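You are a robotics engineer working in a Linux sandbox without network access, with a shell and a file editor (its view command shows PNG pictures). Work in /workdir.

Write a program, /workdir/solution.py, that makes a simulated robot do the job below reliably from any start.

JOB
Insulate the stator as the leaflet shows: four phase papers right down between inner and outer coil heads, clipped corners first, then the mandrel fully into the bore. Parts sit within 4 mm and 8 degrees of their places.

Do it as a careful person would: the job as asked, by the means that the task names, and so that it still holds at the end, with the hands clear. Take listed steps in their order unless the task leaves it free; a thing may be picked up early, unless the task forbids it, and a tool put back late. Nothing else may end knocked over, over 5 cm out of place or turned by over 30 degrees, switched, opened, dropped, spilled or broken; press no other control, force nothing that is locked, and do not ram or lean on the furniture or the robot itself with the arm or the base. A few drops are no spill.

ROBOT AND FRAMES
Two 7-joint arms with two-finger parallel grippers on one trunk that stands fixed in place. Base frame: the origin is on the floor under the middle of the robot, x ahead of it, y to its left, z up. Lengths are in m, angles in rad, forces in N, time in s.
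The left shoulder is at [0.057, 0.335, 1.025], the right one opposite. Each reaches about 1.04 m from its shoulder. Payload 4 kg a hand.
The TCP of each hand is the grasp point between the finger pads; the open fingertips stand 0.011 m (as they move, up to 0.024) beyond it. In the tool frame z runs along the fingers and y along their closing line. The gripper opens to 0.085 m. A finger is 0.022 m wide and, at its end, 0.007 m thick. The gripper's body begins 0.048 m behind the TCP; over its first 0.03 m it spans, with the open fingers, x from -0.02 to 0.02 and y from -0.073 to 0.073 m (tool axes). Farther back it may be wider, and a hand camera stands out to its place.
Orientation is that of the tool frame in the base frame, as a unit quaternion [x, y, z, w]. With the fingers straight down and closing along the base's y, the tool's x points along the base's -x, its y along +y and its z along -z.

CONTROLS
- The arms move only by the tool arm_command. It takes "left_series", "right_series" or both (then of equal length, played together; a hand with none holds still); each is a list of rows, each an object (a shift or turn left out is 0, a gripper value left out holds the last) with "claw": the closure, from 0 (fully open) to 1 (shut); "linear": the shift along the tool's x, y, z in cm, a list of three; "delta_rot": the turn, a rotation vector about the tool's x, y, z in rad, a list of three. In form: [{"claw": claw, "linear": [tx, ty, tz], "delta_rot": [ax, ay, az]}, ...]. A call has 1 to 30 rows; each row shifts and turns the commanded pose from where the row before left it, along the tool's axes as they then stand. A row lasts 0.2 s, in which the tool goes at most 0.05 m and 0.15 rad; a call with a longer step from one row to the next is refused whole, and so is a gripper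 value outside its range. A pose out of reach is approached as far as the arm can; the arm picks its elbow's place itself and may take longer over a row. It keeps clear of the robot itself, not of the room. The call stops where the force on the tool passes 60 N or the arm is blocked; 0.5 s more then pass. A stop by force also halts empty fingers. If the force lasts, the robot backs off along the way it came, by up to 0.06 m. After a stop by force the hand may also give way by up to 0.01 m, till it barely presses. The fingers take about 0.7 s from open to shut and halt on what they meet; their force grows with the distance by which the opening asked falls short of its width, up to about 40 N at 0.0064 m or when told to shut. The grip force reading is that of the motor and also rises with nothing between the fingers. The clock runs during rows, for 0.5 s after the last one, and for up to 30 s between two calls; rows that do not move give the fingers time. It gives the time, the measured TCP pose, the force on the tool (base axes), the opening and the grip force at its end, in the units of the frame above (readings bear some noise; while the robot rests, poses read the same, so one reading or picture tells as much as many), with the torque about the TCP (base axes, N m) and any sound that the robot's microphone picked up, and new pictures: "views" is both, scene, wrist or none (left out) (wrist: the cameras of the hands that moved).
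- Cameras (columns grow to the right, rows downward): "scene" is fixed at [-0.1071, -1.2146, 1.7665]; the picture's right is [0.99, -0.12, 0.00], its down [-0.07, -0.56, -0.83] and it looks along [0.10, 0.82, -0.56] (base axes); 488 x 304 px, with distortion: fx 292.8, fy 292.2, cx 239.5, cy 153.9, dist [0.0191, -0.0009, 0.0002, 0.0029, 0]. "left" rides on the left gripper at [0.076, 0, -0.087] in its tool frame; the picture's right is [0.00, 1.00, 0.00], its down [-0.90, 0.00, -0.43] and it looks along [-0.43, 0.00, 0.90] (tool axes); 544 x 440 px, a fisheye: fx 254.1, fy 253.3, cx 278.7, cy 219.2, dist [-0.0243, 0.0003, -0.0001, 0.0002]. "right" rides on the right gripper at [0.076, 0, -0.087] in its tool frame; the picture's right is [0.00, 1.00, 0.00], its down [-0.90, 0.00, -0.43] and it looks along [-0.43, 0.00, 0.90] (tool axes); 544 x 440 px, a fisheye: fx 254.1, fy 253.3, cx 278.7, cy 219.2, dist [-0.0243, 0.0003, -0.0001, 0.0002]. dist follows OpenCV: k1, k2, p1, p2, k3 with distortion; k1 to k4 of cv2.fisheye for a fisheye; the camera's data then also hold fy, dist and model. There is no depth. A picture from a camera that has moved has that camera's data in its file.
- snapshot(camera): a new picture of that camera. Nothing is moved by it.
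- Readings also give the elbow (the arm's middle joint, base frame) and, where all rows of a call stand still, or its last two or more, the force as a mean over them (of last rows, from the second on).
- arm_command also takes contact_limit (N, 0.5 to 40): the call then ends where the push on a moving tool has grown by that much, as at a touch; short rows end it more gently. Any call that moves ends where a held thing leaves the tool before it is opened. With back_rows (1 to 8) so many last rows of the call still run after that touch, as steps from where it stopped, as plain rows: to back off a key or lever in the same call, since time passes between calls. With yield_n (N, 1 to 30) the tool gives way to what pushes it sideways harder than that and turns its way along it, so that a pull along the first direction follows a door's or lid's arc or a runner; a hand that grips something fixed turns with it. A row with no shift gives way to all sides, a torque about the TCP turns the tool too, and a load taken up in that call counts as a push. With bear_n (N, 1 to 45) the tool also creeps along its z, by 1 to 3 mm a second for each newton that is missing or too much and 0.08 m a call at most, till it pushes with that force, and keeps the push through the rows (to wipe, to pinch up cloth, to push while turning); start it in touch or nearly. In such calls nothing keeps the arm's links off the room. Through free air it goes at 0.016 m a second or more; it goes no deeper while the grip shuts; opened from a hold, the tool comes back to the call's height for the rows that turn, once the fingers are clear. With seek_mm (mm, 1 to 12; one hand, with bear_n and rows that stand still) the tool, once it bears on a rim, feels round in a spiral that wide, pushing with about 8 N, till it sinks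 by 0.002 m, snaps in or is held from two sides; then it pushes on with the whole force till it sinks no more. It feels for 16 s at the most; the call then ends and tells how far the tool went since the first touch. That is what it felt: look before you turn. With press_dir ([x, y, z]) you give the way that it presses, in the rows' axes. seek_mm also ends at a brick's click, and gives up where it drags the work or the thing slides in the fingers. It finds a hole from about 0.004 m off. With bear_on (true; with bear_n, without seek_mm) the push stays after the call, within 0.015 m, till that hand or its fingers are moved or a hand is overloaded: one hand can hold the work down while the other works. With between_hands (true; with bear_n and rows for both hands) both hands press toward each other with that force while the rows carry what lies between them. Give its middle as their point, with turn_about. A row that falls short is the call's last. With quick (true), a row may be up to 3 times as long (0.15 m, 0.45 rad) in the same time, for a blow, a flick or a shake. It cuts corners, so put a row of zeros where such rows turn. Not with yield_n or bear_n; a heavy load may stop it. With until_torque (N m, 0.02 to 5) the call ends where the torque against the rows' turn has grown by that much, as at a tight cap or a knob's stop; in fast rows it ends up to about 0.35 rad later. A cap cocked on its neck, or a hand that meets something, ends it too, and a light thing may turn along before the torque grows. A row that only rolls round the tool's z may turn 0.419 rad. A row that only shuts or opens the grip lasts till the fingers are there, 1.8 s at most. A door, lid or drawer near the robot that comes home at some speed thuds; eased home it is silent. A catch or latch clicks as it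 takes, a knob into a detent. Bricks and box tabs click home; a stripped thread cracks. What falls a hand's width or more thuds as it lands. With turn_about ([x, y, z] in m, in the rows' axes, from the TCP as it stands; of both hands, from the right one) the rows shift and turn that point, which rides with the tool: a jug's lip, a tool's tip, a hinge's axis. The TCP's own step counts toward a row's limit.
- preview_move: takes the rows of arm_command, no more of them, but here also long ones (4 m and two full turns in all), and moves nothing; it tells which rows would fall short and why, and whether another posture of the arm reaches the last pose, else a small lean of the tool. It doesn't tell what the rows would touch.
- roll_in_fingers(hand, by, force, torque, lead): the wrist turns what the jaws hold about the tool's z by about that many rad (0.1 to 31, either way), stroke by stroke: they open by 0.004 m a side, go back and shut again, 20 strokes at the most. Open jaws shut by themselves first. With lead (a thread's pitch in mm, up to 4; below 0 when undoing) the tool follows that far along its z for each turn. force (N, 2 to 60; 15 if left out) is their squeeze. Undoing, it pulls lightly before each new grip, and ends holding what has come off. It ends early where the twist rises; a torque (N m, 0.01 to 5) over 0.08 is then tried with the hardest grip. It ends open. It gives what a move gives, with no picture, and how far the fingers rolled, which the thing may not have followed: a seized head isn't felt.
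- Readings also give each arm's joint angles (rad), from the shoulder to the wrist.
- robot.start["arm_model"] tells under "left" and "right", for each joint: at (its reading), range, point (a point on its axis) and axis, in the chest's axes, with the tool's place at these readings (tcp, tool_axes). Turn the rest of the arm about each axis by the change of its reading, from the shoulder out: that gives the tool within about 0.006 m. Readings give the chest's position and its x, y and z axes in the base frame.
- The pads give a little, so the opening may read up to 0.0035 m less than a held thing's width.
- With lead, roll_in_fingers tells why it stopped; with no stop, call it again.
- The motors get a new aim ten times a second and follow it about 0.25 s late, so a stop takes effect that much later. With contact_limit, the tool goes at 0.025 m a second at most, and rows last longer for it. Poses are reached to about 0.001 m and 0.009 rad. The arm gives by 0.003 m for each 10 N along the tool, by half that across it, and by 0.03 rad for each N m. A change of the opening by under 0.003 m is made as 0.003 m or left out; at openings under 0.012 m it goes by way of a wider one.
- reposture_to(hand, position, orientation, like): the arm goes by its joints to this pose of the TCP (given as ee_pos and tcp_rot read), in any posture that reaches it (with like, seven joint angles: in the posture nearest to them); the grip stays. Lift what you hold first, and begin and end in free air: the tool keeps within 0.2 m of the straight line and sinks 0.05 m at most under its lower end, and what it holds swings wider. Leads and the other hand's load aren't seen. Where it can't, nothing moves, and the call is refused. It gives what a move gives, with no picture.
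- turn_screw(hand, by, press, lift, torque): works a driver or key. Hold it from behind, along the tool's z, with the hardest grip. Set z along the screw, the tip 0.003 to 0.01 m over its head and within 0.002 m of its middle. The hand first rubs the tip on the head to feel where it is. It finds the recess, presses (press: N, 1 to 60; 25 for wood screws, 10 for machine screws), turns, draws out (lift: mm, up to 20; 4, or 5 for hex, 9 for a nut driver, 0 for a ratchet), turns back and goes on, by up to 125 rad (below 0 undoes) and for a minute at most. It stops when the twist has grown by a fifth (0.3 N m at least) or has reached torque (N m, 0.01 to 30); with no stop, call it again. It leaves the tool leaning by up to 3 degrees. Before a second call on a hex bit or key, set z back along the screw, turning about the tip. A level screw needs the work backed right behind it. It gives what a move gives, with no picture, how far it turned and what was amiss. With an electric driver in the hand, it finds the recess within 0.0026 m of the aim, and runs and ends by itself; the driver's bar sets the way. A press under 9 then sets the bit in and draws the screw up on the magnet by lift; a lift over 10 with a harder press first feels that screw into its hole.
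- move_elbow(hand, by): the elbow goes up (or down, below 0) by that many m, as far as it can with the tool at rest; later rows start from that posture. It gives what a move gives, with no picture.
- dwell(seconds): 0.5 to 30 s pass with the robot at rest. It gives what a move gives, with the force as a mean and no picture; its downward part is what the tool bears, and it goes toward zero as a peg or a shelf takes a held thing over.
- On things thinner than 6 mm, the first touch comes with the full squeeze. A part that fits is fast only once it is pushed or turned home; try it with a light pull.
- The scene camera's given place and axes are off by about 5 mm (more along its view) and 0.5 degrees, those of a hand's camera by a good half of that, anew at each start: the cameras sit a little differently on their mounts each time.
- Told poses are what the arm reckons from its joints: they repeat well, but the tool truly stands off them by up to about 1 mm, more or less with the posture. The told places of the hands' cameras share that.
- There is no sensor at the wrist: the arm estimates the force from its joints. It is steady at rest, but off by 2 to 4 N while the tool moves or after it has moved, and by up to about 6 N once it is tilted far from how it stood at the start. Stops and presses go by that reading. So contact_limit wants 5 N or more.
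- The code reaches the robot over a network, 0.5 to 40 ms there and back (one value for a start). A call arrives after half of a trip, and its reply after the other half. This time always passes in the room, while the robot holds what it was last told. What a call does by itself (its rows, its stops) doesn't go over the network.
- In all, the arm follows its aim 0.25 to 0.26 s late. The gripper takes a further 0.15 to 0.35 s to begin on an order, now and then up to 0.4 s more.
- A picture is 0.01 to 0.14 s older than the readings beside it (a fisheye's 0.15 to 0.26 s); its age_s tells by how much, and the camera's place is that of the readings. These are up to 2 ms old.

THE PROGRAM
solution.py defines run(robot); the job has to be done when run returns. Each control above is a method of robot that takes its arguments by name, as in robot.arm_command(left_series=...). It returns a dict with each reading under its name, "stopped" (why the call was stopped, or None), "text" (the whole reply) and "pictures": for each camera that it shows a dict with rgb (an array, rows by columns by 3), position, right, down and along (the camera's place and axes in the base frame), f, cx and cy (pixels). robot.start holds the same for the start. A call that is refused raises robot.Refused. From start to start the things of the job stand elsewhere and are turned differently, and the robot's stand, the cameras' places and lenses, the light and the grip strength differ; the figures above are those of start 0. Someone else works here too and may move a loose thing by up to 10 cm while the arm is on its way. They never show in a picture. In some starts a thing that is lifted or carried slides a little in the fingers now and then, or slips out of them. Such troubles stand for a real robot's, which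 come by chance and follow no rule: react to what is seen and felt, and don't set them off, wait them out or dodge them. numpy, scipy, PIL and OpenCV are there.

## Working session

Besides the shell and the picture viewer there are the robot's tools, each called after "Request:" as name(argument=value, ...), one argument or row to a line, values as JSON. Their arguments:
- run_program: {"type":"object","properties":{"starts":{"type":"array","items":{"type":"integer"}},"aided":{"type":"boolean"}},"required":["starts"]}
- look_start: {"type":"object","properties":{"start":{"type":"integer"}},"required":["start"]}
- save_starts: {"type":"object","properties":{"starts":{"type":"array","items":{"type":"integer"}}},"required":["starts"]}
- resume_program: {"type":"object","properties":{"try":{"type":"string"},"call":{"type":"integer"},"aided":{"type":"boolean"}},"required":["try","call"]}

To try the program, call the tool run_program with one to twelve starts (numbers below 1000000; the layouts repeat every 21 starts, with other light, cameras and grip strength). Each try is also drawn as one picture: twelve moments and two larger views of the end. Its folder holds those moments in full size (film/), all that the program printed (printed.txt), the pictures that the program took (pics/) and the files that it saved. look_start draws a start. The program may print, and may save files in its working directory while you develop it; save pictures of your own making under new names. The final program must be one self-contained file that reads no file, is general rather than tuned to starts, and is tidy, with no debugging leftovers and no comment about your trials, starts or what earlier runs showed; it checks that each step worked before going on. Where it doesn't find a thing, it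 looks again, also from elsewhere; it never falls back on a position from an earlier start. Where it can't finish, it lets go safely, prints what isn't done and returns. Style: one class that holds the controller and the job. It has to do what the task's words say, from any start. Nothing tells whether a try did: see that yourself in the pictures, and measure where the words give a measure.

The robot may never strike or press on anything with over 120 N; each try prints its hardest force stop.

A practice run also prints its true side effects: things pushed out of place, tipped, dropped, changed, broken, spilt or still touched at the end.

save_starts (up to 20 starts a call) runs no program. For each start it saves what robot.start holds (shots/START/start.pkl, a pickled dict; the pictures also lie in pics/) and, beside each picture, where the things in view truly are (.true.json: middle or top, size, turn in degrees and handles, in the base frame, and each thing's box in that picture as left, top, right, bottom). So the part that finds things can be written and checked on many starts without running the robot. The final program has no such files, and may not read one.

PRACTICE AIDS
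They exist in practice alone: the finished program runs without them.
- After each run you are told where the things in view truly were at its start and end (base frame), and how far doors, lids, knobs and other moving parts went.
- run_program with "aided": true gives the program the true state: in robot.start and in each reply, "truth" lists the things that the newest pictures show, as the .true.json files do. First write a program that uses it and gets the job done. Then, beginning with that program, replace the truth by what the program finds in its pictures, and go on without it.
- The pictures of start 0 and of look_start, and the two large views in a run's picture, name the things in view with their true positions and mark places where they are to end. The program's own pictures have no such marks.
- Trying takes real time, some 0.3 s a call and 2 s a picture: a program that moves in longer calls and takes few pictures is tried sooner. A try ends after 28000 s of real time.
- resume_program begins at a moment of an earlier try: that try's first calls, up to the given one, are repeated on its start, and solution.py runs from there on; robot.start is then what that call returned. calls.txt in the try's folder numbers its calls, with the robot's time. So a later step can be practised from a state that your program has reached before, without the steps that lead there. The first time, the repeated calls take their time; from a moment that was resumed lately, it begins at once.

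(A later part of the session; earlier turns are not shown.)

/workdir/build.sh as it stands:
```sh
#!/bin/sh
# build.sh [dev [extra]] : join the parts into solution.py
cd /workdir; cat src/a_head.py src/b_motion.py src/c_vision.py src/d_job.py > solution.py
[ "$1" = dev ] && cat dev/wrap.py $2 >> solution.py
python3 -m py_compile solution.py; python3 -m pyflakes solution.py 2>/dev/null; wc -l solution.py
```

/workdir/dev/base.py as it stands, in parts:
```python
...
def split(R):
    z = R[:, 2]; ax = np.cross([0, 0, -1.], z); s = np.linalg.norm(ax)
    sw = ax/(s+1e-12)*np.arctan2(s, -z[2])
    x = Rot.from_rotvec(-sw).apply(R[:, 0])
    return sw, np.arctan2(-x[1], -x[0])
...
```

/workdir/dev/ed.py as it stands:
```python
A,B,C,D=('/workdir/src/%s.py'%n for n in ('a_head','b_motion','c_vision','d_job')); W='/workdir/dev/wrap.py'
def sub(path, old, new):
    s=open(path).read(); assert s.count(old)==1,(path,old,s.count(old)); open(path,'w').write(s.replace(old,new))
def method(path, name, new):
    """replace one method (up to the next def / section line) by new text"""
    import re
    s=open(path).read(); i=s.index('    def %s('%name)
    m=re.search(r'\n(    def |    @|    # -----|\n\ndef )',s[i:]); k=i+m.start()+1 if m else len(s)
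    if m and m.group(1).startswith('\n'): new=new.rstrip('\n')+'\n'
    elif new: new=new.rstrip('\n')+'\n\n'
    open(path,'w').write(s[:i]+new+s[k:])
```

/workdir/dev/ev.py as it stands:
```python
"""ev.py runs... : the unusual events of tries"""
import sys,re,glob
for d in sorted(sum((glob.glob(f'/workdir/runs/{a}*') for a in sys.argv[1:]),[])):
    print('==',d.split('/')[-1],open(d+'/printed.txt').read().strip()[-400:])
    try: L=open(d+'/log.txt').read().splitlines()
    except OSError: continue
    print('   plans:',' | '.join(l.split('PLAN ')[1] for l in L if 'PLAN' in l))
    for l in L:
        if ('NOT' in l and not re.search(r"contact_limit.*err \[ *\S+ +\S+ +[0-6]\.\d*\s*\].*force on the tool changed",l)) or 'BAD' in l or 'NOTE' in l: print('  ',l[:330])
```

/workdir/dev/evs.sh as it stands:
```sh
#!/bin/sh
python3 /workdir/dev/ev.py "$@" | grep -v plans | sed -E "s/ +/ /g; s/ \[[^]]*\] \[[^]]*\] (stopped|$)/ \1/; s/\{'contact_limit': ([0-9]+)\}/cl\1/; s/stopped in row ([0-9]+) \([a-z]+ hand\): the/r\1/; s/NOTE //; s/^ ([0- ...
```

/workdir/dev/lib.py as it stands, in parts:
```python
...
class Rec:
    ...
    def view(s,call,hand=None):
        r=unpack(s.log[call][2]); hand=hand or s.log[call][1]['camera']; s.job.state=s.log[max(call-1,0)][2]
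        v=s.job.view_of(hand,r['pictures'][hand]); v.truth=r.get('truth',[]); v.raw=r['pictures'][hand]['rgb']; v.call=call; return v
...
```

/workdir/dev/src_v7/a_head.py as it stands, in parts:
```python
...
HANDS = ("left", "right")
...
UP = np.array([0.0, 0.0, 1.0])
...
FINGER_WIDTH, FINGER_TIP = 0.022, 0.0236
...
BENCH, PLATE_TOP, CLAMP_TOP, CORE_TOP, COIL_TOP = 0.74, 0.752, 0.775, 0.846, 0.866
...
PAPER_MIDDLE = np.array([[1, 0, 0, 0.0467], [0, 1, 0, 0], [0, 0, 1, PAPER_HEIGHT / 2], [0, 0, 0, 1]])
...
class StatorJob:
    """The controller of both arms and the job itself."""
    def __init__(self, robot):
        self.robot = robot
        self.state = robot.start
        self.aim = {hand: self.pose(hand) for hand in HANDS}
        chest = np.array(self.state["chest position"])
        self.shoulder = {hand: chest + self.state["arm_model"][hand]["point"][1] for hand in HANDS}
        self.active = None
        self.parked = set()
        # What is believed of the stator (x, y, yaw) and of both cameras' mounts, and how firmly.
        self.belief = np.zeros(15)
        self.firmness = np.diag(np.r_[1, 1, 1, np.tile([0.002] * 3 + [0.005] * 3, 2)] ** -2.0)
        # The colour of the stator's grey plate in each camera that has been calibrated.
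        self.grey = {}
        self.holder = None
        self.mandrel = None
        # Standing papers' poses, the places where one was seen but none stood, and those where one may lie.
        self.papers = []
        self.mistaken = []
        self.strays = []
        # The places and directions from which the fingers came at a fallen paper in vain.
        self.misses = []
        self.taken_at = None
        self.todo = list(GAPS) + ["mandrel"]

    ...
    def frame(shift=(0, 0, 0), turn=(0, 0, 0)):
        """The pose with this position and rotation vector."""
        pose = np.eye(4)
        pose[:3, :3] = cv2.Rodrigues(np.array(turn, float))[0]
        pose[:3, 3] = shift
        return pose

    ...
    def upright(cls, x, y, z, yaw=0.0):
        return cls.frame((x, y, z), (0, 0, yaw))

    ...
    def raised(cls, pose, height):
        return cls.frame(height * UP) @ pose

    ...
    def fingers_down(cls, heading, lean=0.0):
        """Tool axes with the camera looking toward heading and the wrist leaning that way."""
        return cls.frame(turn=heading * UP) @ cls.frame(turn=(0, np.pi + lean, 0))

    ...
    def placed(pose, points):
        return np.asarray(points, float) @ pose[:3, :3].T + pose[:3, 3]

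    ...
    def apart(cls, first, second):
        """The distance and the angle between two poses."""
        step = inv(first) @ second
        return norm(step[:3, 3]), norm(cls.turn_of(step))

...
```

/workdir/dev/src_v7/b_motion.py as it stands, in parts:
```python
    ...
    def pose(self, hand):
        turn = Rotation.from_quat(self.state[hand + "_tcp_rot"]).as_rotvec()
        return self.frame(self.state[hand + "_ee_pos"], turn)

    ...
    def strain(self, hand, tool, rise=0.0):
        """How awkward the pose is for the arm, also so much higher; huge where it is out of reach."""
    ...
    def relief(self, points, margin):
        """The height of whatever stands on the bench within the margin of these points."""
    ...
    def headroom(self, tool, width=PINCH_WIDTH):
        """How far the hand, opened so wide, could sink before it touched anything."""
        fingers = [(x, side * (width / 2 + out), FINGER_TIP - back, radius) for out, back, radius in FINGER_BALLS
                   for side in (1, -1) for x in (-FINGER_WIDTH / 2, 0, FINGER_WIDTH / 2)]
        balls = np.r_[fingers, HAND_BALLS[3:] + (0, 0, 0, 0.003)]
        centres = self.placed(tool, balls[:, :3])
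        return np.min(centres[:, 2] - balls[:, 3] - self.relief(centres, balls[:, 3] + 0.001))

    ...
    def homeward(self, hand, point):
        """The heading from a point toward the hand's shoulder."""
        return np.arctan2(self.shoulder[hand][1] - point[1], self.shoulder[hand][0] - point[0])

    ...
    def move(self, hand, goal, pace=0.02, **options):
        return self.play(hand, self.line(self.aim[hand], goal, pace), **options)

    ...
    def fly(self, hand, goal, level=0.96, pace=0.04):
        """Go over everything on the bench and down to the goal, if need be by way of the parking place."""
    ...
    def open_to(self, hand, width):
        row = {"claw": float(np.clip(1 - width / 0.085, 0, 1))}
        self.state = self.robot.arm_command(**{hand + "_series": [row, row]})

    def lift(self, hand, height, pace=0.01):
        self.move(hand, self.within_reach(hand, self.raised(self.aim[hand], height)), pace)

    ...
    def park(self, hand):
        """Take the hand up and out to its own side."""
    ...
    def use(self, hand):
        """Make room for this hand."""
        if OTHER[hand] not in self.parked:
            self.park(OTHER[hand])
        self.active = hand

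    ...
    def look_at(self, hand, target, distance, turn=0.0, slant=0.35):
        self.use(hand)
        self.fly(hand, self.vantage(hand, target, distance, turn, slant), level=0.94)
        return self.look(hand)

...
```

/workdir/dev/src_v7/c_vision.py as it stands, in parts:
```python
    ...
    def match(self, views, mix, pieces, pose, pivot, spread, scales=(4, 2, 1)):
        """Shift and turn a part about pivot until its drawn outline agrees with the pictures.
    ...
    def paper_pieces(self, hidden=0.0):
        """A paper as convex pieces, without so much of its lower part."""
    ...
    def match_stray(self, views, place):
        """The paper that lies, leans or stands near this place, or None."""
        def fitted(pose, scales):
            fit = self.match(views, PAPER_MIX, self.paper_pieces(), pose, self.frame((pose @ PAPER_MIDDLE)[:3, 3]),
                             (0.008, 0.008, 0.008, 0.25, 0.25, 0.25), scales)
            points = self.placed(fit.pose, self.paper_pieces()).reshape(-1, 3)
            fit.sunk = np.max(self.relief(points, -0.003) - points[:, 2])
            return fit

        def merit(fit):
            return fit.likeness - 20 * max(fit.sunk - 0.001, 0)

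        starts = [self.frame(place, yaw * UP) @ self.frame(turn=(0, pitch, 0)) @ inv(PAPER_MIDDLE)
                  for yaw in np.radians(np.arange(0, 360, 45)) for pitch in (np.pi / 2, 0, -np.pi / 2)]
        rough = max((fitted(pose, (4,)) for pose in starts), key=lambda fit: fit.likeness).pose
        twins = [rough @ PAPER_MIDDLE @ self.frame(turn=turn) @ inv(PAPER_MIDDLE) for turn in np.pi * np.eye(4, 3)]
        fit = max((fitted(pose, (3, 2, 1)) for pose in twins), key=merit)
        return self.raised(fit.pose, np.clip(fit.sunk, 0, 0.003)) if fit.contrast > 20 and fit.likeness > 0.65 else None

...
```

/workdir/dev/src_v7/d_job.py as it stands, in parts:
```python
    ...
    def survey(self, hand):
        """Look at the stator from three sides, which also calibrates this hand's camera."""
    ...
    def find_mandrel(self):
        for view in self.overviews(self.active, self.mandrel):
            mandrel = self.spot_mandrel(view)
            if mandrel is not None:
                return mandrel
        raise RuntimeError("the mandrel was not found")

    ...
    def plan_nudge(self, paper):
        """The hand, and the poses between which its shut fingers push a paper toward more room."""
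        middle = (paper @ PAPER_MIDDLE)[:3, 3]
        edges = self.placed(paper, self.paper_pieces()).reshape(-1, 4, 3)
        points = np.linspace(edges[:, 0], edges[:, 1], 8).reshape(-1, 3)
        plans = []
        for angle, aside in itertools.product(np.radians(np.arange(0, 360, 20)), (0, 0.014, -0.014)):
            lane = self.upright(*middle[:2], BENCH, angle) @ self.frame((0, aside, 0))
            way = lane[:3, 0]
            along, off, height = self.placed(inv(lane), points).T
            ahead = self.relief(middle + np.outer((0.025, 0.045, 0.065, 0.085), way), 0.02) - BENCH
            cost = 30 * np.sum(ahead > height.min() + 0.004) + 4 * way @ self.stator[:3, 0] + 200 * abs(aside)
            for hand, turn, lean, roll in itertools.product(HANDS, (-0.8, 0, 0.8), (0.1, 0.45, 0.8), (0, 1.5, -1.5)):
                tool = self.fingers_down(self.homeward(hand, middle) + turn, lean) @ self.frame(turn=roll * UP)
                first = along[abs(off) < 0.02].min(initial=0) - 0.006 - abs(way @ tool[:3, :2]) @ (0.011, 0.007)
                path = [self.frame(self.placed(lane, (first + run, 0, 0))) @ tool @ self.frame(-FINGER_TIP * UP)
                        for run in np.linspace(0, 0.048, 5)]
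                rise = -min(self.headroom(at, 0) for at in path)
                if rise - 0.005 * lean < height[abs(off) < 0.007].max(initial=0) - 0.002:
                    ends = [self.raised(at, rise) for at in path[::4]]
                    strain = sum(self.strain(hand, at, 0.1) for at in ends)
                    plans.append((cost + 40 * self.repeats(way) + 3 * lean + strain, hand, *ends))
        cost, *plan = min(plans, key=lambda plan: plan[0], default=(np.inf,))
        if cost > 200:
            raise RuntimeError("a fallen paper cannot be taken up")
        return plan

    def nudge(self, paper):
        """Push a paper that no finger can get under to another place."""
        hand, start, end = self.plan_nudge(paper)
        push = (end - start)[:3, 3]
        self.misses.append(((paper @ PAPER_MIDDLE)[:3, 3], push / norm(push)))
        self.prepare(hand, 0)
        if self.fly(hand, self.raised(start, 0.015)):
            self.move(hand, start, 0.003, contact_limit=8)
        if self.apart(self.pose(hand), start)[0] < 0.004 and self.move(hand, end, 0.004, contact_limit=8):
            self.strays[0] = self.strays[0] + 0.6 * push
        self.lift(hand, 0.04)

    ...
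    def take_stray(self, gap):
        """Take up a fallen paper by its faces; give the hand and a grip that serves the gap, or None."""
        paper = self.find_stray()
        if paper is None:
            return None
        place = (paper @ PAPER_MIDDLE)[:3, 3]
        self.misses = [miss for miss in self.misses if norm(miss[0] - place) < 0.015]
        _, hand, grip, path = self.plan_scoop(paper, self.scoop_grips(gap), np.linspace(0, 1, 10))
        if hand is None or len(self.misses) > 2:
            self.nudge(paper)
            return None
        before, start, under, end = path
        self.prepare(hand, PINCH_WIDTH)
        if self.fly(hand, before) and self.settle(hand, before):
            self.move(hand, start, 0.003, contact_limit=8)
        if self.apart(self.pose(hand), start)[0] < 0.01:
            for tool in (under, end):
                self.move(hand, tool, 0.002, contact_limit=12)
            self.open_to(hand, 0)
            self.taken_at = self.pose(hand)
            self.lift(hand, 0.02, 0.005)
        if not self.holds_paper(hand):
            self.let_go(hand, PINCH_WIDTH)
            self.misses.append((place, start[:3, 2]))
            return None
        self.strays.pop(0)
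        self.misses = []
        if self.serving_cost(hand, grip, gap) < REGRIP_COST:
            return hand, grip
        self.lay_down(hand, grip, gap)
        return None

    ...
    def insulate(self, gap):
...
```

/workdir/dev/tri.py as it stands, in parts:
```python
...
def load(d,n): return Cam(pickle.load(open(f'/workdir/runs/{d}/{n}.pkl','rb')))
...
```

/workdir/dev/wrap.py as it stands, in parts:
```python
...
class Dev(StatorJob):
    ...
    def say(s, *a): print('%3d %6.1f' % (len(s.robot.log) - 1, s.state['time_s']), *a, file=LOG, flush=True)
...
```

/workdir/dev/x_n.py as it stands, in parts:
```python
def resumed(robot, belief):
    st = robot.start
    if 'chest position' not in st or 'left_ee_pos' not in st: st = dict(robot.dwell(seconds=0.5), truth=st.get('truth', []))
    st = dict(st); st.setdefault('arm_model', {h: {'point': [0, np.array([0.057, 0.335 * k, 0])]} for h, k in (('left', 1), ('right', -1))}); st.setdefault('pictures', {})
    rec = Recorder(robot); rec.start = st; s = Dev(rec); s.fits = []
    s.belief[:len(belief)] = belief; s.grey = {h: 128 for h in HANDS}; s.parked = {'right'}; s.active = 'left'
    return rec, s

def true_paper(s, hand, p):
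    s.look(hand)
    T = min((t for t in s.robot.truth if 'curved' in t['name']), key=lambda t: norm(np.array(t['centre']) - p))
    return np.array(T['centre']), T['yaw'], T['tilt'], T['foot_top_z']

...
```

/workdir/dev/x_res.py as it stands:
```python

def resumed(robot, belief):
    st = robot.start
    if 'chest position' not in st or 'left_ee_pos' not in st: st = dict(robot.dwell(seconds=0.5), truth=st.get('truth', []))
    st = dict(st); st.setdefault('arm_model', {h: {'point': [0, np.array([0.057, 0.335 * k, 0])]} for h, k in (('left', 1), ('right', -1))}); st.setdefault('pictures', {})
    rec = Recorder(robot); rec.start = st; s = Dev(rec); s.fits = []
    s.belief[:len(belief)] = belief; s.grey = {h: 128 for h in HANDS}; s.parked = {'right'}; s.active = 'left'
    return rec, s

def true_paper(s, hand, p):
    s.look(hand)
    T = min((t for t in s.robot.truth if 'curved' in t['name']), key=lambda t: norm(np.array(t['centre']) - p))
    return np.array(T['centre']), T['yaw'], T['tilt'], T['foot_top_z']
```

```bash
cd /workdir && grep "RESULT\|contact_limit" runs/046_start229/log.txt | sed -E "s/ +/ /g; s/ \[[^]]*\] \[[^]]*\] (stopped|$)/ \1/" | cut -c1-170; cat runs/046_start229/printed.txt
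```

```text
 7 973.2 play left 6 {'contact_limit': 10} ok [0.666 0.149 0.82 ] err [-0.2 -0.6 0.5] 0.005 [-1.7, -1.3, -0.8] 0.0 
 8 975.7 play left 10 {'contact_limit': 12} ok [0.703 0.149 0.82 ] err [-0. 0.3 -0.5] 0.006 [-3.8, -1.9, -1.1] 0.0 
 15 983.2 RESULT 1 0.1 0 0.0015 rise 0.0561 went [0. 0. 0.] 0.0 [90, [0.74, 0.748]]
 18 988.1 play left 5 {'contact_limit': 10} ok [0.658 0.149 0.83 ] err [ 0.4 -0.2 0. ] 0.003 [-1.9, -0.5, 0.3] 0.0 
 19 990.7 play left 10 {'contact_limit': 12} ok [0.695 0.149 0.83 ] err [-0.6 0.4 -0.7] 0.003 [-2.8, -2.5, -1.2] 0.0 
 26 999.3 RESULT 1 0.45 0 0.0015 rise 0.0687 went [0. 0. 0.] 0.0 [90, [0.74, 0.748]]
 29 1006.1 play left 6 {'contact_limit': 10} ok [0.666 0.149 0.808] err [-0.1 0.3 0.4] 0.002 [-3.1, -2.2, 1.4] 0.0 
 30 1008.6 play left 10 {'contact_limit': 12} ok [0.703 0.149 0.808] err [ 0.7 0.6 -0.6] 0.002 [-3.0, -0.4, -1.7] 0.0 
 37 1017.5 RESULT 1 0.1 1.5 0.0015 rise 0.0449 went [0. 0. 0.] 0.0 [90, [0.74, 0.748]]
 40 1023.0 play left 6 {'contact_limit': 10} ok [0.75 0.149 0.819] err [-0.4 -0.2 -0.4] 0.003 [-1.9, -1.4, 1.1] 0.0 
 41 1026.3 play left 10 {'contact_limit': 12} ok [0.713 0.149 0.819] err [-0.8 -0.4 -1.1] 0.003 [-2.1, 0.1, -1.6] 0.0 
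 48 1035.0 RESULT -1 0.1 0 0.0025 rise 0.0551 went [0. 0. 0.] 0.0 [90, [0.74, 0.748]]
 51 1041.7 play left 5 {'contact_limit': 10} ok [0.658 0.149 0.815] err [-0. -0.1 0.1] 0.003 [-1.7, -2.8, 0.8] 0.0 
 52 1044.3 play left 10 {'contact_limit': 12} ok [0.695 0.149 0.815] err [0.2 0.4 0.4] 0.003 [-4.5, -0.5, -2.1] 0.0 
 59 1053.0 RESULT 1 0.45 1.5 0.002 rise 0.0541 went [0. 0. 0.] 0.0 [90, [0.74, 0.748]]
```

```bash
cd /workdir && cat dev/x_res.py > dev/x_n.py && cat >> dev/x_n.py <<'EOF'

def run(robot):
    rec, s = resumed(robot, (0.67, 0.03, 0)); hand = 'left'
    s.parked = {'right'}; s.holder = s.upright(0.699, 0.218, 0, -0.02)
    try:
        s.use(hand); s.park('right'); s.open_to(hand, 0)
        mid, yaw, *_ = true_paper(s, hand, (0.71, 0.15, 0.74))
        for way, lean, press in ((1, 0.1, 0.0015), (1, 0.45, 0.0015), (-1, 0.1, 0.0025), (1, 0.45, 0.003), (-1, 0.3, 0.003)):
            opts = []
            for turn, roll in itertools.product((-0.8, -0.4, 0, 0.4, 0.8), (0, 0.75, -0.75, 1.5, -1.5)):
                tool = s.fingers_down(s.homeward(hand, mid) + turn, lean) @ s.frame(turn=roll * UP)
                path = [s.frame((mid[0] + way * d, mid[1] - 0.002, BENCH)) @ tool @ s.frame(-FINGER_TIP * UP) for d in (-0.042, -0.005)]
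                rise = -min(s.headroom(p, 0) for p in path)
                opts.append((rise + 0.001 * s.strain(hand, path[0]), rise - press, path, turn, roll))
            _, rise, path, turn, roll = min(opts, key=lambda o: o[0])
            a, b = (s.raised(p, rise) for p in path)
            s.fly(hand, s.raised(a, 0.015)); s.move(hand, a, 0.003, contact_limit=10); s.move(hand, b, 0.004, contact_limit=12); s.lift(hand, 0.08)
            s.look_at(hand, np.r_[mid[:2], BENCH], 0.2)
            new, yaw2, *r = true_paper(s, hand, mid)
            s.say('RESULT', way, lean, turn, roll, press, 'rise %.4f' % rise, 'went', new - mid, yaw2 - yaw, r); mid, yaw = new, yaw2
    except Exception:
        print(traceback.format_exc()[-300:])
    pickle.dump(dict(log=rec.log, fits=s.fits, belief=s.belief), open('record.pkl', 'wb'))
EOF
./build.sh dev dev/x_n.py
```

```text
1537 solution.py
```

Request:
resume_program(
  try="045_start229",
  call=481,
  aided=true,
)

```text
start 229: the program ran to its end; ended at 1054 s after 59 calls; force stops 0; side effects: none; picture: runs/047_start229/film.png
truly, at the start (base frame, m): curved phase paper middle [0.637, 0.209, 0.77], turned -4.0 degrees; curved phase paper middle [0.677, 0.207, 0.77], turned -4.0 degrees; curved phase paper middle [0.717, 0.204, 0.77], turned -4.0 degrees; curved phase paper middle [0.756, 0.201, 0.77], turned -4.0 degrees; short stepped mandrel middle [0.598, -0.183, 0.793], turned -110.0 degrees; cream terminal board middle [0.61, 0.48, 0.751], turned -10.0 degrees; brown spares mailer right inner wall middle [0.6, 0.598, 0.741], turned to 0.0 degrees (shut 90.0, open 0.0); phase paper holder middle [0.695, 0.205, 0.752], turned -4.0 degrees; brown spares mailer right wall top middle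 [0.6, 0.63, 0.741], turned to 0.0 degrees (shut 90.0, open 0.0); brown spares mailer right front ear middle [0.516, 0.67, 0.741], turned to -0.0 degrees (shut 90.0, open 0.0); brown spares mailer right outer wall middle [0.6, 0.662, 0.741], turned to -0.0 degrees (shut 90.0, open 0.0)
truly, at the end (base frame, m): curved phase paper middle [0.671, -0.017, 0.864], turned -89.0 degrees; curved phase paper middle [0.708, 0.151, 0.744], turned 85.0 degrees; curved phase paper middle [0.623, 0.029, 0.864], turned 180.0 degrees; curved phase paper middle [0.717, 0.03, 0.864], turned 1.0 degrees; short stepped mandrel middle [0.598, -0.183, 0.793], turned -110.0 degrees; phase paper holder middle [0.699, 0.218, 0.752], turned -1.0 degrees; cream terminal board middle [0.61, 0.48, 0.751], turned -10.0 degrees; leaflet middle [0.948, 0.086, 0.873], turned -100.0 degrees; ball bearing middle [0.56, -0.44, 0.744], turned -90.0 degrees; ball bearing middle [0.56, -0.51, 0.744], turned -90.0 degrees; preload washer middle [0.56, -0.59, 0.759], turned -90.0 degrees; washer rest middle [0.56, -0.59, 0.749], turned -90.0 degrees; brown spares mailer right inner wall middle [0.6, 0.598, 0.741], turned to 0.0 degrees (shut 90.0, open 0.0)
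truly, parts that move: brown spares mailer right inner wall turns from 90 (shut) to 0 (open) degrees: 0 at the start, 0 to 0 on the way, 0 at the end; brown spares mailer right wall top turns from 90 (shut) to 0 (open) degrees: 0 at the start, 0 to 0 on the way, 0 at the end; brown spares mailer right front ear turns from 90 (shut) to 0 (open) degrees: -0 at the start, -0 to -0 on the way, -0 at the end; brown spares mailer right outer wall turns from 90 (shut) to 0 (open) degrees: -0 at the start, -0 to -0 on the way, -0 at the end
```

```bash
cd /workdir && grep "RESULT\|contact_limit" runs/047_start229/log.txt | sed -E "s/ +/ /g; s/ \[[^]]*\] \[[^]]*\] (stopped|$)/ \1/" | cut -c1-170; cat runs/047_start229/printed.txt
```

```text
 7 973.7 play left 5 {'contact_limit': 10} ok [0.667 0.151 0.801] err [ 0.3 -0.3 -0.5] 0.005 [-1.6, -0.5, -1.6] 0.0 
 8 976.2 play left 10 {'contact_limit': 12} ok [0.704 0.151 0.801] err [0.8 0.6 0.1] 0.006 [-3.3, -1.2, -1.1] 0.0 
 15 984.5 RESULT 1 0.1 -0.8 0 0.0015 rise 0.0370 went [0. 0. 0.] 0.0 [90, [0.74, 0.748]]
 18 990.9 play left 5 {'contact_limit': 10} ok [0.663 0.158 0.763] err [ 0.2 0.1 -0. ] 0.003 [-2.7, -1.4, 0.3] 0.0 
 19 993.4 play left 10 {'contact_limit': 12} ok [0.7 0.158 0.763] err [0.5 0.8 0.6] 0.004 [-6.6, -1.7, -1.0] 0.0 
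 26 1001.5 RESULT 1 0.45 -0.8 -1.5 0.0015 rise 0.0019 went [0.001 0. 0. ] -181.0 [90, [0.74, 0.748]]
 29 1007.6 play left 5 {'contact_limit': 10} ok [0.752 0.151 0.762] err [ 0.1 -1. 2. ] 0.003 [-4.2, -2.8, 3.1] 0.0 
 30 1010.1 play left 10 {'contact_limit': 12} ok [0.715 0.151 0.762] err [2.3 1.6 2.8] 0.006 [1.7, -1.0, 2.8] 0.0 
 37 1018.2 RESULT -1 0.1 -0.8 -1.5 0.0025 rise -0.0017 went [-0.001 0. 0. ] 0.0 [90, [0.74, 0.748]]
 40 1024.8 play left 5 {'contact_limit': 10} ok [0.663 0.158 0.762] err [-0.4 -0.6 1.2] 0.006 [-3.7, -1.7, 3.6] 0.0 
 41 1027.3 play left 10 {'contact_limit': 12} ok [0.7 0.158 0.762] err [-0.2 0.1 1.8] 0.004 [-7.6, -2.3, 3.7] 0.0 
 48 1035.6 RESULT 1 0.45 -0.8 -1.5 0.003 rise 0.0004 went [0.001 0. 0. ] 0.0 [90, [0.739, 0.748]]
 51 1041.9 play left 5 {'contact_limit': 10} ok [0.75 0.155 0.762] err [-0.2 -0.6 1.9] 0.003 [-2.4, -2.2, 2.0] 0.0 
 52 1044.4 play left 10 {'contact_limit': 12} ok [0.713 0.155 0.762] err [0.1 0.8 2.5] 0.008 [1.3, 0.8, 1.6] 0.0 
 59 1054.1 RESULT -1 0.3 -0.8 -1.5 0.003 rise -0.0007 went [-0.003 0. 0. ] 179.0 [90, [0.74, 0.748]]
```

```bash
cd /workdir && grep -h "stray fit" runs/0[234]*/log.txt | wc -l; python3 - <<'EOF'
import glob,re
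import numpy as np
rows=[]
for f in sorted(glob.glob('/workdir/runs/0[234]*/log.txt')):
    for l in open(f):
        m=re.match(r'\s*(\d+)\s+[\d.]+ stray fit \[(.*?)\] \[(.*?)\]',l)
        if m:
            L=max(map(float,m.group(3).split())); rows.append((f.split('/')[-2],int(m.group(1)),list(map(float,m.group(2).split())),L))
print(np.histogram([r[3] for r in rows],[0,.3,.4,.5,.6,.65,.7,.75,.8,.9,1]))
print([(r[0],r[1],r[3]) for r in rows if r[3]<0.72])
import pickle; pickle.dump(rows,open('/workdir/dev/sf.pkl','wb'))
EOF
```

```text
332
(array([ 13,   4,  11,   4,   0,   2,   0,   2,  39, 257]), array([0.  , 0.3 , 0.4 , 0.5 , 0.6 , 0.65, 0.7 , 0.75, 0.8 , 0.9 , 1.  ]))
[('026_start0', 215, 0.43), ('026_start0', 245, 0.38), ('026_start0', 259, 0.45), ('026_start0', 286, 0.55), ('026_start0', 306, 0.22), ('026_start0', 321, 0.44), ('026_start0', 348, 0.57), ('026_start0', 390, 0.44), ('026_start0', 416, 0.46), ('026_start0', 436, 0.4), ('026_start0', 442, 0.43), ('043_start211', 191, 0.65), ('043_start211', 205, 0.65), ('043_start213', 198, 0.42), ('043_start213', 262, 0.17), ('043_start213', 294, 0.2), ('043_start213', 326, 0.18), ('043_start213', 414, 0.42), ('043_start213', 446, 0.35), ('043_start213', 478, 0.26), ('043_start213', 510, 0.2), ('043_start213', 542, 0.2), ('043_start213', 574, 0.22), ('043_start213', 606, 0.25), ('043_start213', 638, 0.18), ('043_start213', 670, 0.17), ('043_start213', 702, 0.47), ('043_start213', 798, 0.42), ('043_start213', 862, 0.17), ('043_start225', 35, 0.25), ('043_start225', 43, 0.39), ('045_start226', 161, 0.37), ('045_start226', 176, 0.59), ('045_start226', 193, 0.57)]
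```

```bash
cd /workdir && cat > dev/t33.py <<'EOF'
exec(open('/workdir/dev/lib.py').read())
rows=pickle.load(open('/workdir/dev/sf.pkl','rb'))
rng=np.random.default_rng(0)
hard=[r for r in rows if r[0][:3]>='030' and r[3]<0.85 and not (r[0]=='043_start213' and r[1]>420)]
good=[r for r in rows if r[0][:3]>='030' and r[3]>=0.85]; good=[good[i] for i in rng.choice(len(good),8,replace=False)]
cases=(hard+good)[int(sys.argv[1])::2]
MIXES=[(-0.55,0,1),(0,-0.6,1),(-0.25,-0.5,1),(0.2,-1,1)]
for name,call,place,L in cases:
    R=Rec(name); sh=[c for c in R.shots if c<=call][-2:]; views=[R.view(c) for c in sh]; j=R.job
    H=[t for v in views for t in v.truth if 'phase paper holder' in t['name']]
    if H: j.holder=j.upright(*H[0]['centre'][:2],0,np.radians(H[0]['yaw']))
    T=sorted((t for v in views for t in v.truth if 'curved' in t['name']),key=lambda t:norm(np.array(t['centre'])-place))
    out=[]
    for mix in MIXES:
        PAPER_MIX=mix; fits=[]; orig=StatorJob.match
        def m(*a,**k):
            f=orig(j,*a,**k); fits.append(f); return f
        j.match=m; j.match_stray(views,np.array(place)); del j.match
        f=max(fits[-4:],key=lambda f:f.likeness-20*max(f.sunk-0.001,0)); c=(f.pose@PAPER_MIDDLE)[:3,3]
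        out.append('l%.2f c%3d e%4.1f'%(f.likeness,f.contrast,1000*norm(c-T[0]['centre']) if T else 99))
    print(name,call,'%.2f'%L,T[0]['centre'][2] if T else '',' | '.join(out),flush=True)
EOF
(OMP_NUM_THREADS=1 timeout 550 python3 dev/t33.py 0 > /tmp/o0 2>&1 &  OMP_NUM_THREADS=1 timeout 550 python3 dev/t33.py 1 > /tmp/o1 2>&1; wait); cat /tmp/o0 /tmp/o1 | sort | cut -c1-140
```

```text
030_start2 330 0.97 0.744 l0.94 c 66 e 1.5 | l0.95 c 65 e 1.5 | l0.95 c 48 e 1.6 | l0.96 c 46 e 1.6
030_start2 477 0.98 0.744 l0.96 c 75 e 1.3 | l0.96 c 73 e 1.3 | l0.96 c 54 e 1.3 | l0.97 c 52 e 1.3
030_start4 271 0.93 0.75 l0.93 c 73 e 2.1 | l0.92 c 69 e 2.1 | l0.94 c 44 e 2.1 | l0.92 c 40 e 2.0
031_start5 139 0.96 0.744 l0.96 c 67 e 1.1 | l0.97 c 69 e 1.1 | l0.97 c 48 e 1.1 | l0.97 c 48 e 1.2
031_start5 322 0.96 0.744 l0.96 c 65 e 1.0 | l0.97 c 67 e 1.0 | l0.97 c 46 e 1.0 | l0.97 c 47 e 1.0
032_start4 279 0.81 0.756 l0.81 c 46 e 2.2 | l0.79 c 43 e 2.3 | l0.85 c 32 e 2.2 | l0.82 c 28 e 2.1
032_start4 507 0.76 0.744 l0.75 c 57 e 1.8 | l0.75 c 58 e 1.4 | l0.76 c 38 e 1.0 | l0.75 c 37 e 0.8
032_start4 532 0.80 0.744 l0.73 c 54 e 1.7 | l0.75 c 57 e 1.6 | l0.76 c 37 e 1.8 | l0.78 c 39 e 1.4
032_start7 1130 0.93 0.748 l0.93 c 63 e 1.5 | l0.93 c 60 e 1.7 | l0.94 c 42 e 1.6 | l0.95 c 39 e 1.7
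033_start4 120 0.94 0.744 l0.94 c 67 e 2.0 | l0.95 c 69 e 2.0 | l0.95 c 44 e 2.0 | l0.97 c 44 e 2.0
043_start210 263 0.97 0.744 l0.98 c 53 e 0.9 | l0.98 c 56 e 0.9 | l0.99 c 35 e 1.0 | l0.99 c 37 e 1.0
043_start211 191 0.65 0.755 l0.60 c 30 e 1.8 | l0.60 c 28 e 1.7 | l0.60 c 22 e 1.9 | l0.62 c 19 e 1.9
043_start211 205 0.65 0.756 l0.59 c 36 e 1.9 | l0.60 c 32 e 1.8 | l0.60 c 26 e 2.0 | l0.63 c 23 e 1.9
043_start211 222 0.75 0.756 l0.71 c 44 e 2.7 | l0.72 c 39 e 2.4 | l0.71 c 31 e 2.4 | l0.73 c 27 e 2.3
043_start213 198 0.42 0.77 l0.33 c 24 e24.3 | l0.39 c 31 e33.2 | l0.36 c 23 e28.3 | l0.40 c 23 e30.9
043_start213 262 0.17 0.77 l0.07 c  4 e23.6 | l0.23 c 20 e34.8 | l0.43 c 31 e26.7 | l0.36 c 22 e31.1
043_start213 294 0.20 0.77 l0.43 c 33 e29.0 | l0.40 c 32 e33.5 | l0.36 c 20 e26.8 | l0.39 c 20 e32.8
043_start213 326 0.18 0.77 l0.27 c 34 e39.8 | l0.14 c  3 e27.2 | l0.11 c 19 e30.3 | l0.38 c 24 e34.5
043_start213 414 0.42 0.77 l0.41 c 33 e26.9 | l0.08 c  1 e27.7 | l0.38 c 24 e26.0 | l0.35 c 22 e33.0
043_start225 112 0.83 0.77 l0.83 c 70 e 2.5 | l0.82 c 58 e 2.6 | l0.84 c 49 e 2.7 | l0.83 c 39 e 2.6
043_start225 35 0.25 0.77 l0.35 c 28 e24.7 | l0.45 c 28 e43.9 | l0.13 c  4 e20.8 | l0.21 c 10 e38.1
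043_start225 43 0.39 0.77 l0.40 c 31 e48.7 | l0.21 c 14 e40.6 | l0.43 c 26 e47.5 | l0.31 c 10 e29.1
045_start226 161 0.37 0.759 l0.26 c  4 e13.2 | l0.38 c 14 e19.1 | l0.83 c 32 e 1.4 | l0.46 c 13 e 4.9
045_start226 176 0.59 0.757 l0.46 c 24 e12.1 | l0.61 c 29 e 4.5 | l0.47 c 17 e12.0 | l0.60 c 18 e 5.0
045_start226 193 0.57 0.757 l0.57 c 33 e 6.5 | l0.58 c 28 e 6.0 | l0.56 c 23 e 6.5 | l0.56 c 18 e 6.9
045_start227 152 0.84 0.75 l0.84 c 63 e 1.9 | l0.83 c 61 e 1.9 | l0.86 c 44 e 2.0 | l0.85 c 41 e 1.9
```

```bash
cd /workdir && cat > dev/t34.py <<'EOF'
exec(open('/workdir/dev/lib.py').read())
rows=pickle.load(open('/workdir/dev/sf.pkl','rb'))
rng=np.random.default_rng(0)
hard=[r for r in rows if r[0][:3]>='030' and r[3]<0.85 and r[0][4:] not in('start213','start225')]+[r for r in rows if r[0]=='043_start213'][:2]
good=[r for r in rows if r[0][:3]>='030' and r[3]>=0.85]; good=[good[i] for i in rng.choice(len(good),6,replace=False)]
cases=(hard+good)[int(sys.argv[1])::2]
def stray(self,views,place,starts,keep):
    def fitted(pose, scales):
        fit = self.match(views, PAPER_MIX, self.paper_pieces(), pose, self.frame((pose @ PAPER_MIDDLE)[:3, 3]),(0.008, 0.008, 0.008, 0.25, 0.25, 0.25), scales)
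        points = self.placed(fit.pose, self.paper_pieces()).reshape(-1, 3)
        fit.sunk = np.max(self.relief(points, -0.003) - points[:, 2]); return fit
    merit=lambda fit: fit.likeness - 20 * max(fit.sunk - 0.001, 0)
    rough = sorted((fitted(pose, (4,)) for pose in starts), key=lambda fit: -fit.likeness)[:keep]
    twins = [r.pose @ PAPER_MIDDLE @ self.frame(turn=turn) @ inv(PAPER_MIDDLE) for turn in np.pi * np.eye(4, 3) for r in rough]
    return max((fitted(pose, (3, 2, 1)) for pose in twins), key=merit)
for name,call,place,L in cases:
    R=Rec(name); sh=[c for c in R.shots if c<=call][-2:]; views=[R.view(c) for c in sh]; j=R.job; place=np.array(place)
    H=[t for v in views for t in v.truth if 'phase paper holder' in t['name']]
    if H: j.holder=j.upright(*H[0]['centre'][:2],0,np.radians(H[0]['yaw']))
    T=sorted((t for v in views for t in v.truth if 'curved' in t['name']),key=lambda t:norm(np.array(t['centre'])-place))
    out=[]
    base=[j.frame(place, yaw * UP) @ j.frame(turn=(0, pitch, 0)) @ inv(PAPER_MIDDLE) for yaw in np.radians(np.arange(0, 360, 45)) for pitch in (np.pi / 2, 0, -np.pi / 2)]
    lean=[j.frame(place+0.008*UP, yaw * UP) @ j.frame(turn=(roll,0,0))@ j.frame(turn=(0, pitch, 0)) @ inv(PAPER_MIDDLE) for yaw in np.radians(np.arange(0, 360, 45)) for roll,pitch in ((0.6,np.pi/2),(0.6,-np.pi/2),(0,0.9),(0,-0.9))]
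    for starts,keep in ((base,1),(base+lean,1),(base+lean,3)):
        t=time.time(); f=stray(j,views,place,starts,keep); c=(f.pose@PAPER_MIDDLE)[:3,3]
        out.append('l%.2f c%3d e%4.1f %.0fs'%(f.likeness,f.contrast,1000*norm(c-T[0]['centre']) if T else 99,time.time()-t))
    print(name,call,'%.2f'%L,T[0]['centre'][2] if T else '',' | '.join(out),flush=True)
EOF
(OMP_NUM_THREADS=1 timeout 550 python3 dev/t34.py 0 > /tmp/o0 2>&1 &  OMP_NUM_THREADS=1 timeout 550 python3 dev/t34.py 1 > /tmp/o1 2>&1; wait); cat /tmp/o0 /tmp/o1 | sort | cut -c1-140
```

```text
030_start2 496 0.98 0.744 l0.96 c 72 e 1.7 4s | l0.96 c 72 e 1.6 9s | l0.96 c 72 e 1.6 12s
031_start5 139 0.96 0.744 l0.96 c 67 e 1.1 5s | l0.96 c 67 e 1.1 10s | l0.96 c 67 e 1.1 12s
031_start5 345 0.96 0.744 l0.96 c 64 e 0.9 5s | l0.96 c 64 e 0.9 10s | l0.96 c 65 e 0.9 12s
032_start4 279 0.81 0.756 l0.81 c 46 e 2.2 5s | l0.81 c 46 e 2.2 9s | l0.81 c 46 e 2.2 11s
032_start4 507 0.76 0.744 l0.75 c 57 e 1.8 5s | l0.75 c 57 e 1.8 11s | l0.75 c 57 e 1.7 13s
032_start4 532 0.80 0.744 l0.73 c 54 e 1.7 5s | l0.73 c 54 e 1.9 10s | l0.73 c 54 e 1.7 12s
032_start7 1156 0.91 0.744 l0.91 c 57 e 1.8 4s | l0.91 c 57 e 1.8 9s | l0.91 c 57 e 1.8 11s
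033_start4 140 0.92 0.744 l0.92 c 68 e 2.2 5s | l0.92 c 68 e 2.2 10s | l0.92 c 68 e 2.2 12s
043_start211 191 0.65 0.755 l0.60 c 30 e 1.8 5s | l0.59 c 30 e 1.8 10s | l0.59 c 30 e 1.8 13s
043_start211 205 0.65 0.756 l0.59 c 36 e 1.9 5s | l0.58 c 36 e 1.7 10s | l0.59 c 36 e 1.9 12s
043_start211 222 0.75 0.756 l0.71 c 44 e 2.7 5s | l0.71 c 44 e 2.6 9s | l0.71 c 44 e 2.6 12s
043_start213 198 0.42 0.77 l0.33 c 24 e24.3 5s | l0.62 c 49 e16.1 10s | l0.62 c 49 e16.1 11s
043_start213 262 0.17 0.77 l0.07 c  4 e23.6 5s | l0.62 c 45 e17.5 10s | l0.62 c 45 e17.5 12s
043_start218 210 0.96 0.744 l0.96 c 66 e 0.9 4s | l0.96 c 66 e 0.9 9s | l0.96 c 66 e 1.0 11s
045_start226 161 0.37 0.759 l0.26 c  4 e13.2 5s | l0.83 c 48 e 1.4 9s | l0.83 c 48 e 1.4 11s
045_start226 176 0.59 0.757 l0.46 c 24 e12.1 4s | l0.89 c 54 e 1.5 9s | l0.89 c 54 e 1.2 11s
045_start226 193 0.57 0.757 l0.57 c 33 e 6.5 4s | l0.88 c 57 e 2.5 9s | l0.88 c 57 e 2.5 11s
045_start227 152 0.84 0.75 l0.84 c 63 e 1.9 5s | l0.84 c 64 e 2.0 9s | l0.84 c 64 e 2.0 11s
```

```bash
cd /workdir && cat > dev/e21.py <<'EOF'
import sys; sys.path.insert(0,'/workdir/dev')
from ed import *
sub(C,'''        starts = [self.frame(place, yaw * UP) @ self.frame(turn=(0, pitch, 0)) @ inv(PAPER_MIDDLE)
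                  for yaw in np.radians(np.arange(0, 360, 45)) for pitch in (np.pi / 2, 0, -np.pi / 2)]
''','''        flat = [self.frame(turn=(0, side * np.pi / 2, 0)) for side in (1, -1)]
        leaning = [self.frame(0.008 * UP, (0, pitch, 0)) for pitch in (0.9, 0, -0.9)]
        leaning += [self.frame(0.008 * UP, (0.6, 0, 0)) @ tilt for tilt in flat]
        starts = [self.frame(place, yaw * UP) @ tilt @ inv(PAPER_MIDDLE)
                  for yaw in np.radians(np.arange(0, 360, 45)) for tilt in flat + leaning]
''')
sub(D,'''            along, off, height = self.placed(inv(lane), points).T
''','''            along, off, height = self.placed(inv(lane), points).T
            catch = height[abs(off) < 0.007].max(initial=0)
            if catch < 0.004:
                continue
''')
sub(D,'''height[abs(off) < 0.007].max(initial=0) - 0.002:''','''catch - 0.002:''')
sub(D,'''        self.misses.append(((paper @ PAPER_MIDDLE)[:3, 3], push / norm(push)))''','''        self.misses.append((paper @ PAPER_MIDDLE, push / norm(push)))''')
sub(D,'''        place = (paper @ PAPER_MIDDLE)[:3, 3]
        self.misses = [miss for miss in self.misses if norm(miss[0] - place) < 0.015]
''','''        middle = paper @ PAPER_MIDDLE
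        self.misses = [miss for miss in self.misses if np.all(np.less(self.apart(miss[0], middle), (0.015, 0.25)))]
''')
sub(D,'''            self.misses.append((place, start[:3, 2]))''','''            self.misses.append((middle, start[:3, 2]))''')
sub(A,'''        # The places and directions from which the fingers came at a fallen paper in vain.''','''        # How a fallen paper lay, and from which direction the fingers came at it, in each vain attempt.''')
EOF
python3 dev/e21.py
cat > dev/mkres.py <<'EOF'
"""mkres.py run : build a dev solution that resumes the last paper of that run"""
import sys,pickle,os
b=pickle.load(open('/workdir/runs/%s/record.pkl'%sys.argv[1],'rb'))['belief']
open('/workdir/dev/x_n.py','w').write(open('/workdir/dev/x_res.py').read()+'''

def run(robot):
    rec, s = resumed(robot, %r)
    s.parked = set(); s.todo = ['left', 'mandrel']; t0 = s.state['time_s']
    s.firmness[:3, :3] = np.eye(3) * 1e6
    try:
        for h in HANDS[::-1]: s.survey(h)
        s.mandrel = s.find_mandrel()
        s.insulate('left'); print('ok', s.state['time_s'] - t0)
    except Exception:
        print(traceback.format_exc()[-200:])
    pickle.dump(dict(log=rec.log, fits=s.fits, belief=s.belief), open('record.pkl', 'wb'))
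''' % (b.round(5).tolist(),))
os.system('/workdir/build.sh dev dev/x_n.py')
EOF
python3 dev/mkres.py 045_start229
```

```text
1533 solution.py
```

Request:
resume_program(
  try="045_start229",
  call=259,
  aided=true,
)

```text
start 229: the program ran to its end; ended at 901 s after 230 calls; force stops 0; side effects: none; picture: runs/048_start229/film.png
truly, at the start (base frame, m): curved phase paper middle [0.637, 0.209, 0.77], turned -4.0 degrees; curved phase paper middle [0.677, 0.207, 0.77], turned -4.0 degrees; curved phase paper middle [0.717, 0.204, 0.77], turned -4.0 degrees; curved phase paper middle [0.756, 0.201, 0.77], turned -4.0 degrees; short stepped mandrel middle [0.598, -0.183, 0.793], turned -110.0 degrees; cream terminal board middle [0.61, 0.48, 0.751], turned -10.0 degrees; brown spares mailer right inner wall middle [0.6, 0.598, 0.741], turned to 0.0 degrees (shut 90.0, open 0.0); phase paper holder middle [0.695, 0.205, 0.752], turned -4.0 degrees; brown spares mailer right wall top middle [0.6, 0.63, 0.741], turned to 0.0 degrees (shut 90.0, open 0.0); brown spares mailer right front ear middle [0.516, 0.67, 0.741], turned to -0.0 degrees (shut 90.0, open 0.0); brown spares mailer right outer wall middle [0.6, 0.662, 0.741], turned to -0.0 degrees (shut 90.0, open 0.0)
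truly, at the end (base frame, m): curved phase paper middle [0.671, -0.017, 0.864], turned -89.0 degrees; curved phase paper middle [0.668, 0.077, 0.864], turned 93.0 degrees; curved phase paper middle [0.623, 0.029, 0.864], turned 180.0 degrees; curved phase paper middle [0.717, 0.03, 0.864], turned 1.0 degrees; short stepped mandrel middle [0.598, -0.183, 0.793], turned -110.0 degrees; phase paper holder middle [0.699, 0.212, 0.752], turned -3.0 degrees; leaflet middle [0.948, 0.086, 0.873], turned -100.0 degrees; ball bearing middle [0.56, -0.44, 0.744], turned -90.0 degrees; cage rotor middle [0.77, -0.46, 0.822], turned -90.0 degrees; rotor holder middle [0.77, -0.46, 0.765], turned -90.0 degrees; ball bearing middle [0.56, -0.51, 0.744], turned -90.0 degrees
truly, parts that move: brown spares mailer right inner wall turns from 90 (shut) to 0 (open) degrees: 0 at the start, 0 to 0 on the way, 0 at the end; brown spares mailer right wall top turns from 90 (shut) to 0 (open) degrees: 0 at the start, 0 to 0 on the way, 0 at the end; brown spares mailer right front ear turns from 90 (shut) to 0 (open) degrees: -0 at the start, -0 to -0 on the way, -0 at the end; brown spares mailer right outer wall turns from 90 (shut) to 0 (open) degrees: -0 at the start, -0 to -0 on the way, -0 at the end; brown spares mailer right back ear turns from 90 (shut) to 0 (open) degrees: 0 at the start, 0 to 0 on the way, 0 at the end
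ok 454.59999999999997
```

```bash
cd /workdir && sh dev/evs.sh 048 | tail -40; python3 dev/mkres.py 045_start226
```

```text
== 048_start229 ok 454.59999999999997
54 stray [0.7208 0.143 0.7449] up [-0.98 -0.18 -0.02] yaw -3
60 nudged to [0.7423 0.133 0.748 ]
68 stray [0.7224 0.1439 0.7443] up [-1. -0.08 0.03] yaw -3
74 nudged to [0.7464 0.1302 0.748 ]
82 stray [0.7278 0.1445 0.744 ] up [-1. 0.04 0.02] yaw -2
88 nudged to [0.7504 0.1333 0.748 ]
96 stray [0.7283 0.1441 0.7438] up [-1. -0.02 -0.01] yaw -3
102 nudged to [0.7024 0.1588 0.748 ]
110 stray [0.7141 0.1709 0.7564] up [-0.62 0.04 -0.78] yaw -91
110 scoop 12.3 left tip [45. 25. 7.] dir [-0.1 0.3 0.9] serve 100
123 laid [array([0.4994, 0.1012, 0.74 ])]
148 inspect failed left 0
173 inspect failed left 0
181 stray [0.4965 0.1223 0.7438] up [-1. 0.04 0. ] yaw -109
181 scoop 8.8 left tip [45. 22. 26.] dir [ 0.3 -0.7 -0.6] serve 0
201 stray [0.4853 0.1302 0.744 ] up [-1. 0.01 0.02] yaw -125
201 scoop 3.9 left tip [45. 22. 26.] dir [ 0.3 -0.7 -0.6] serve 0
1533 solution.py
```

Request:
resume_program(
  try="045_start226",
  call=141,
  aided=true,
)

```text
start 226: the program ran to its end; ended at 446 s after 116 calls; force stops 0; side effects: none; picture: runs/049_start226/film.png
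truly, at the start (base frame, m): curved phase paper middle [0.572, -0.006, 0.77], turned 20.0 degrees; curved phase paper middle [0.61, 0.007, 0.77], turned 20.0 degrees; curved phase paper middle [0.648, 0.021, 0.77], turned 20.0 degrees; curved phase paper middle [0.685, 0.034, 0.77], turned 20.0 degrees; short stepped mandrel middle [0.717, -0.361, 0.793], turned -119.0 degrees; phase paper holder middle [0.627, 0.013, 0.752], turned 20.0 degrees; cream terminal board middle [0.66, 0.33, 0.751], turned -10.0 degrees
truly, at the end (base frame, m): curved phase paper middle [0.72, -0.167, 0.864], turned -91.0 degrees; curved phase paper middle [0.673, -0.121, 0.864], turned -179.0 degrees; curved phase paper middle [0.718, -0.073, 0.864], turned 92.0 degrees; curved phase paper middle [0.767, -0.12, 0.864], turned 0.0 degrees; short stepped mandrel middle [0.717, -0.361, 0.793], turned -119.0 degrees; phase paper holder middle [0.627, 0.013, 0.752], turned 20.0 degrees; leaflet middle [1.011, -0.091, 0.873], turned -78.0 degrees; ball bearing middle [0.61, -0.59, 0.744], turned -90.0 degrees; cage rotor middle [0.82, -0.61, 0.822], turned -90.0 degrees; ball bearing middle [0.61, -0.66, 0.744], turned -90.0 degrees; rotor holder middle [0.82, -0.61, 0.765], turned -90.0 degrees
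truly, parts that move: brown spares mailer right front ear turns from 90 (shut) to 0 (open) degrees: -0 at the start, -0 to -0 on the way, -0 at the end; brown spares mailer right inner wall turns from 90 (shut) to 0 (open) degrees: 0 at the start, 0 to 0 on the way, 0 at the end; brown spares mailer right wall top turns from 90 (shut) to 0 (open) degrees: 0 at the start, 0 to 0 on the way, 0 at the end
ok 232.39999999999998
```

```bash
cd /workdir && sh dev/evs.sh 049 | tail -40
```

```text
== 049_start226 ok 232.39999999999998
56 stray [ 0.6714 -0.0111 0.7608] up [-0.61 0.79 0.04] yaw 22
56 scoop 12.0 left tip [48. 15. 8.] dir [ 0.4 -0.9 0. ] serve 100
71 laid [array([ 0.5502, -0.1202, 0.74 ])]
82 stray [ 0.5467 -0.1233 0.7438] up [-1. -0.01 0.01] yaw 122
82 scoop 3.6 left tip [45. 22. 26.] dir [ 0.3 -0.7 -0.6] serve 0
```

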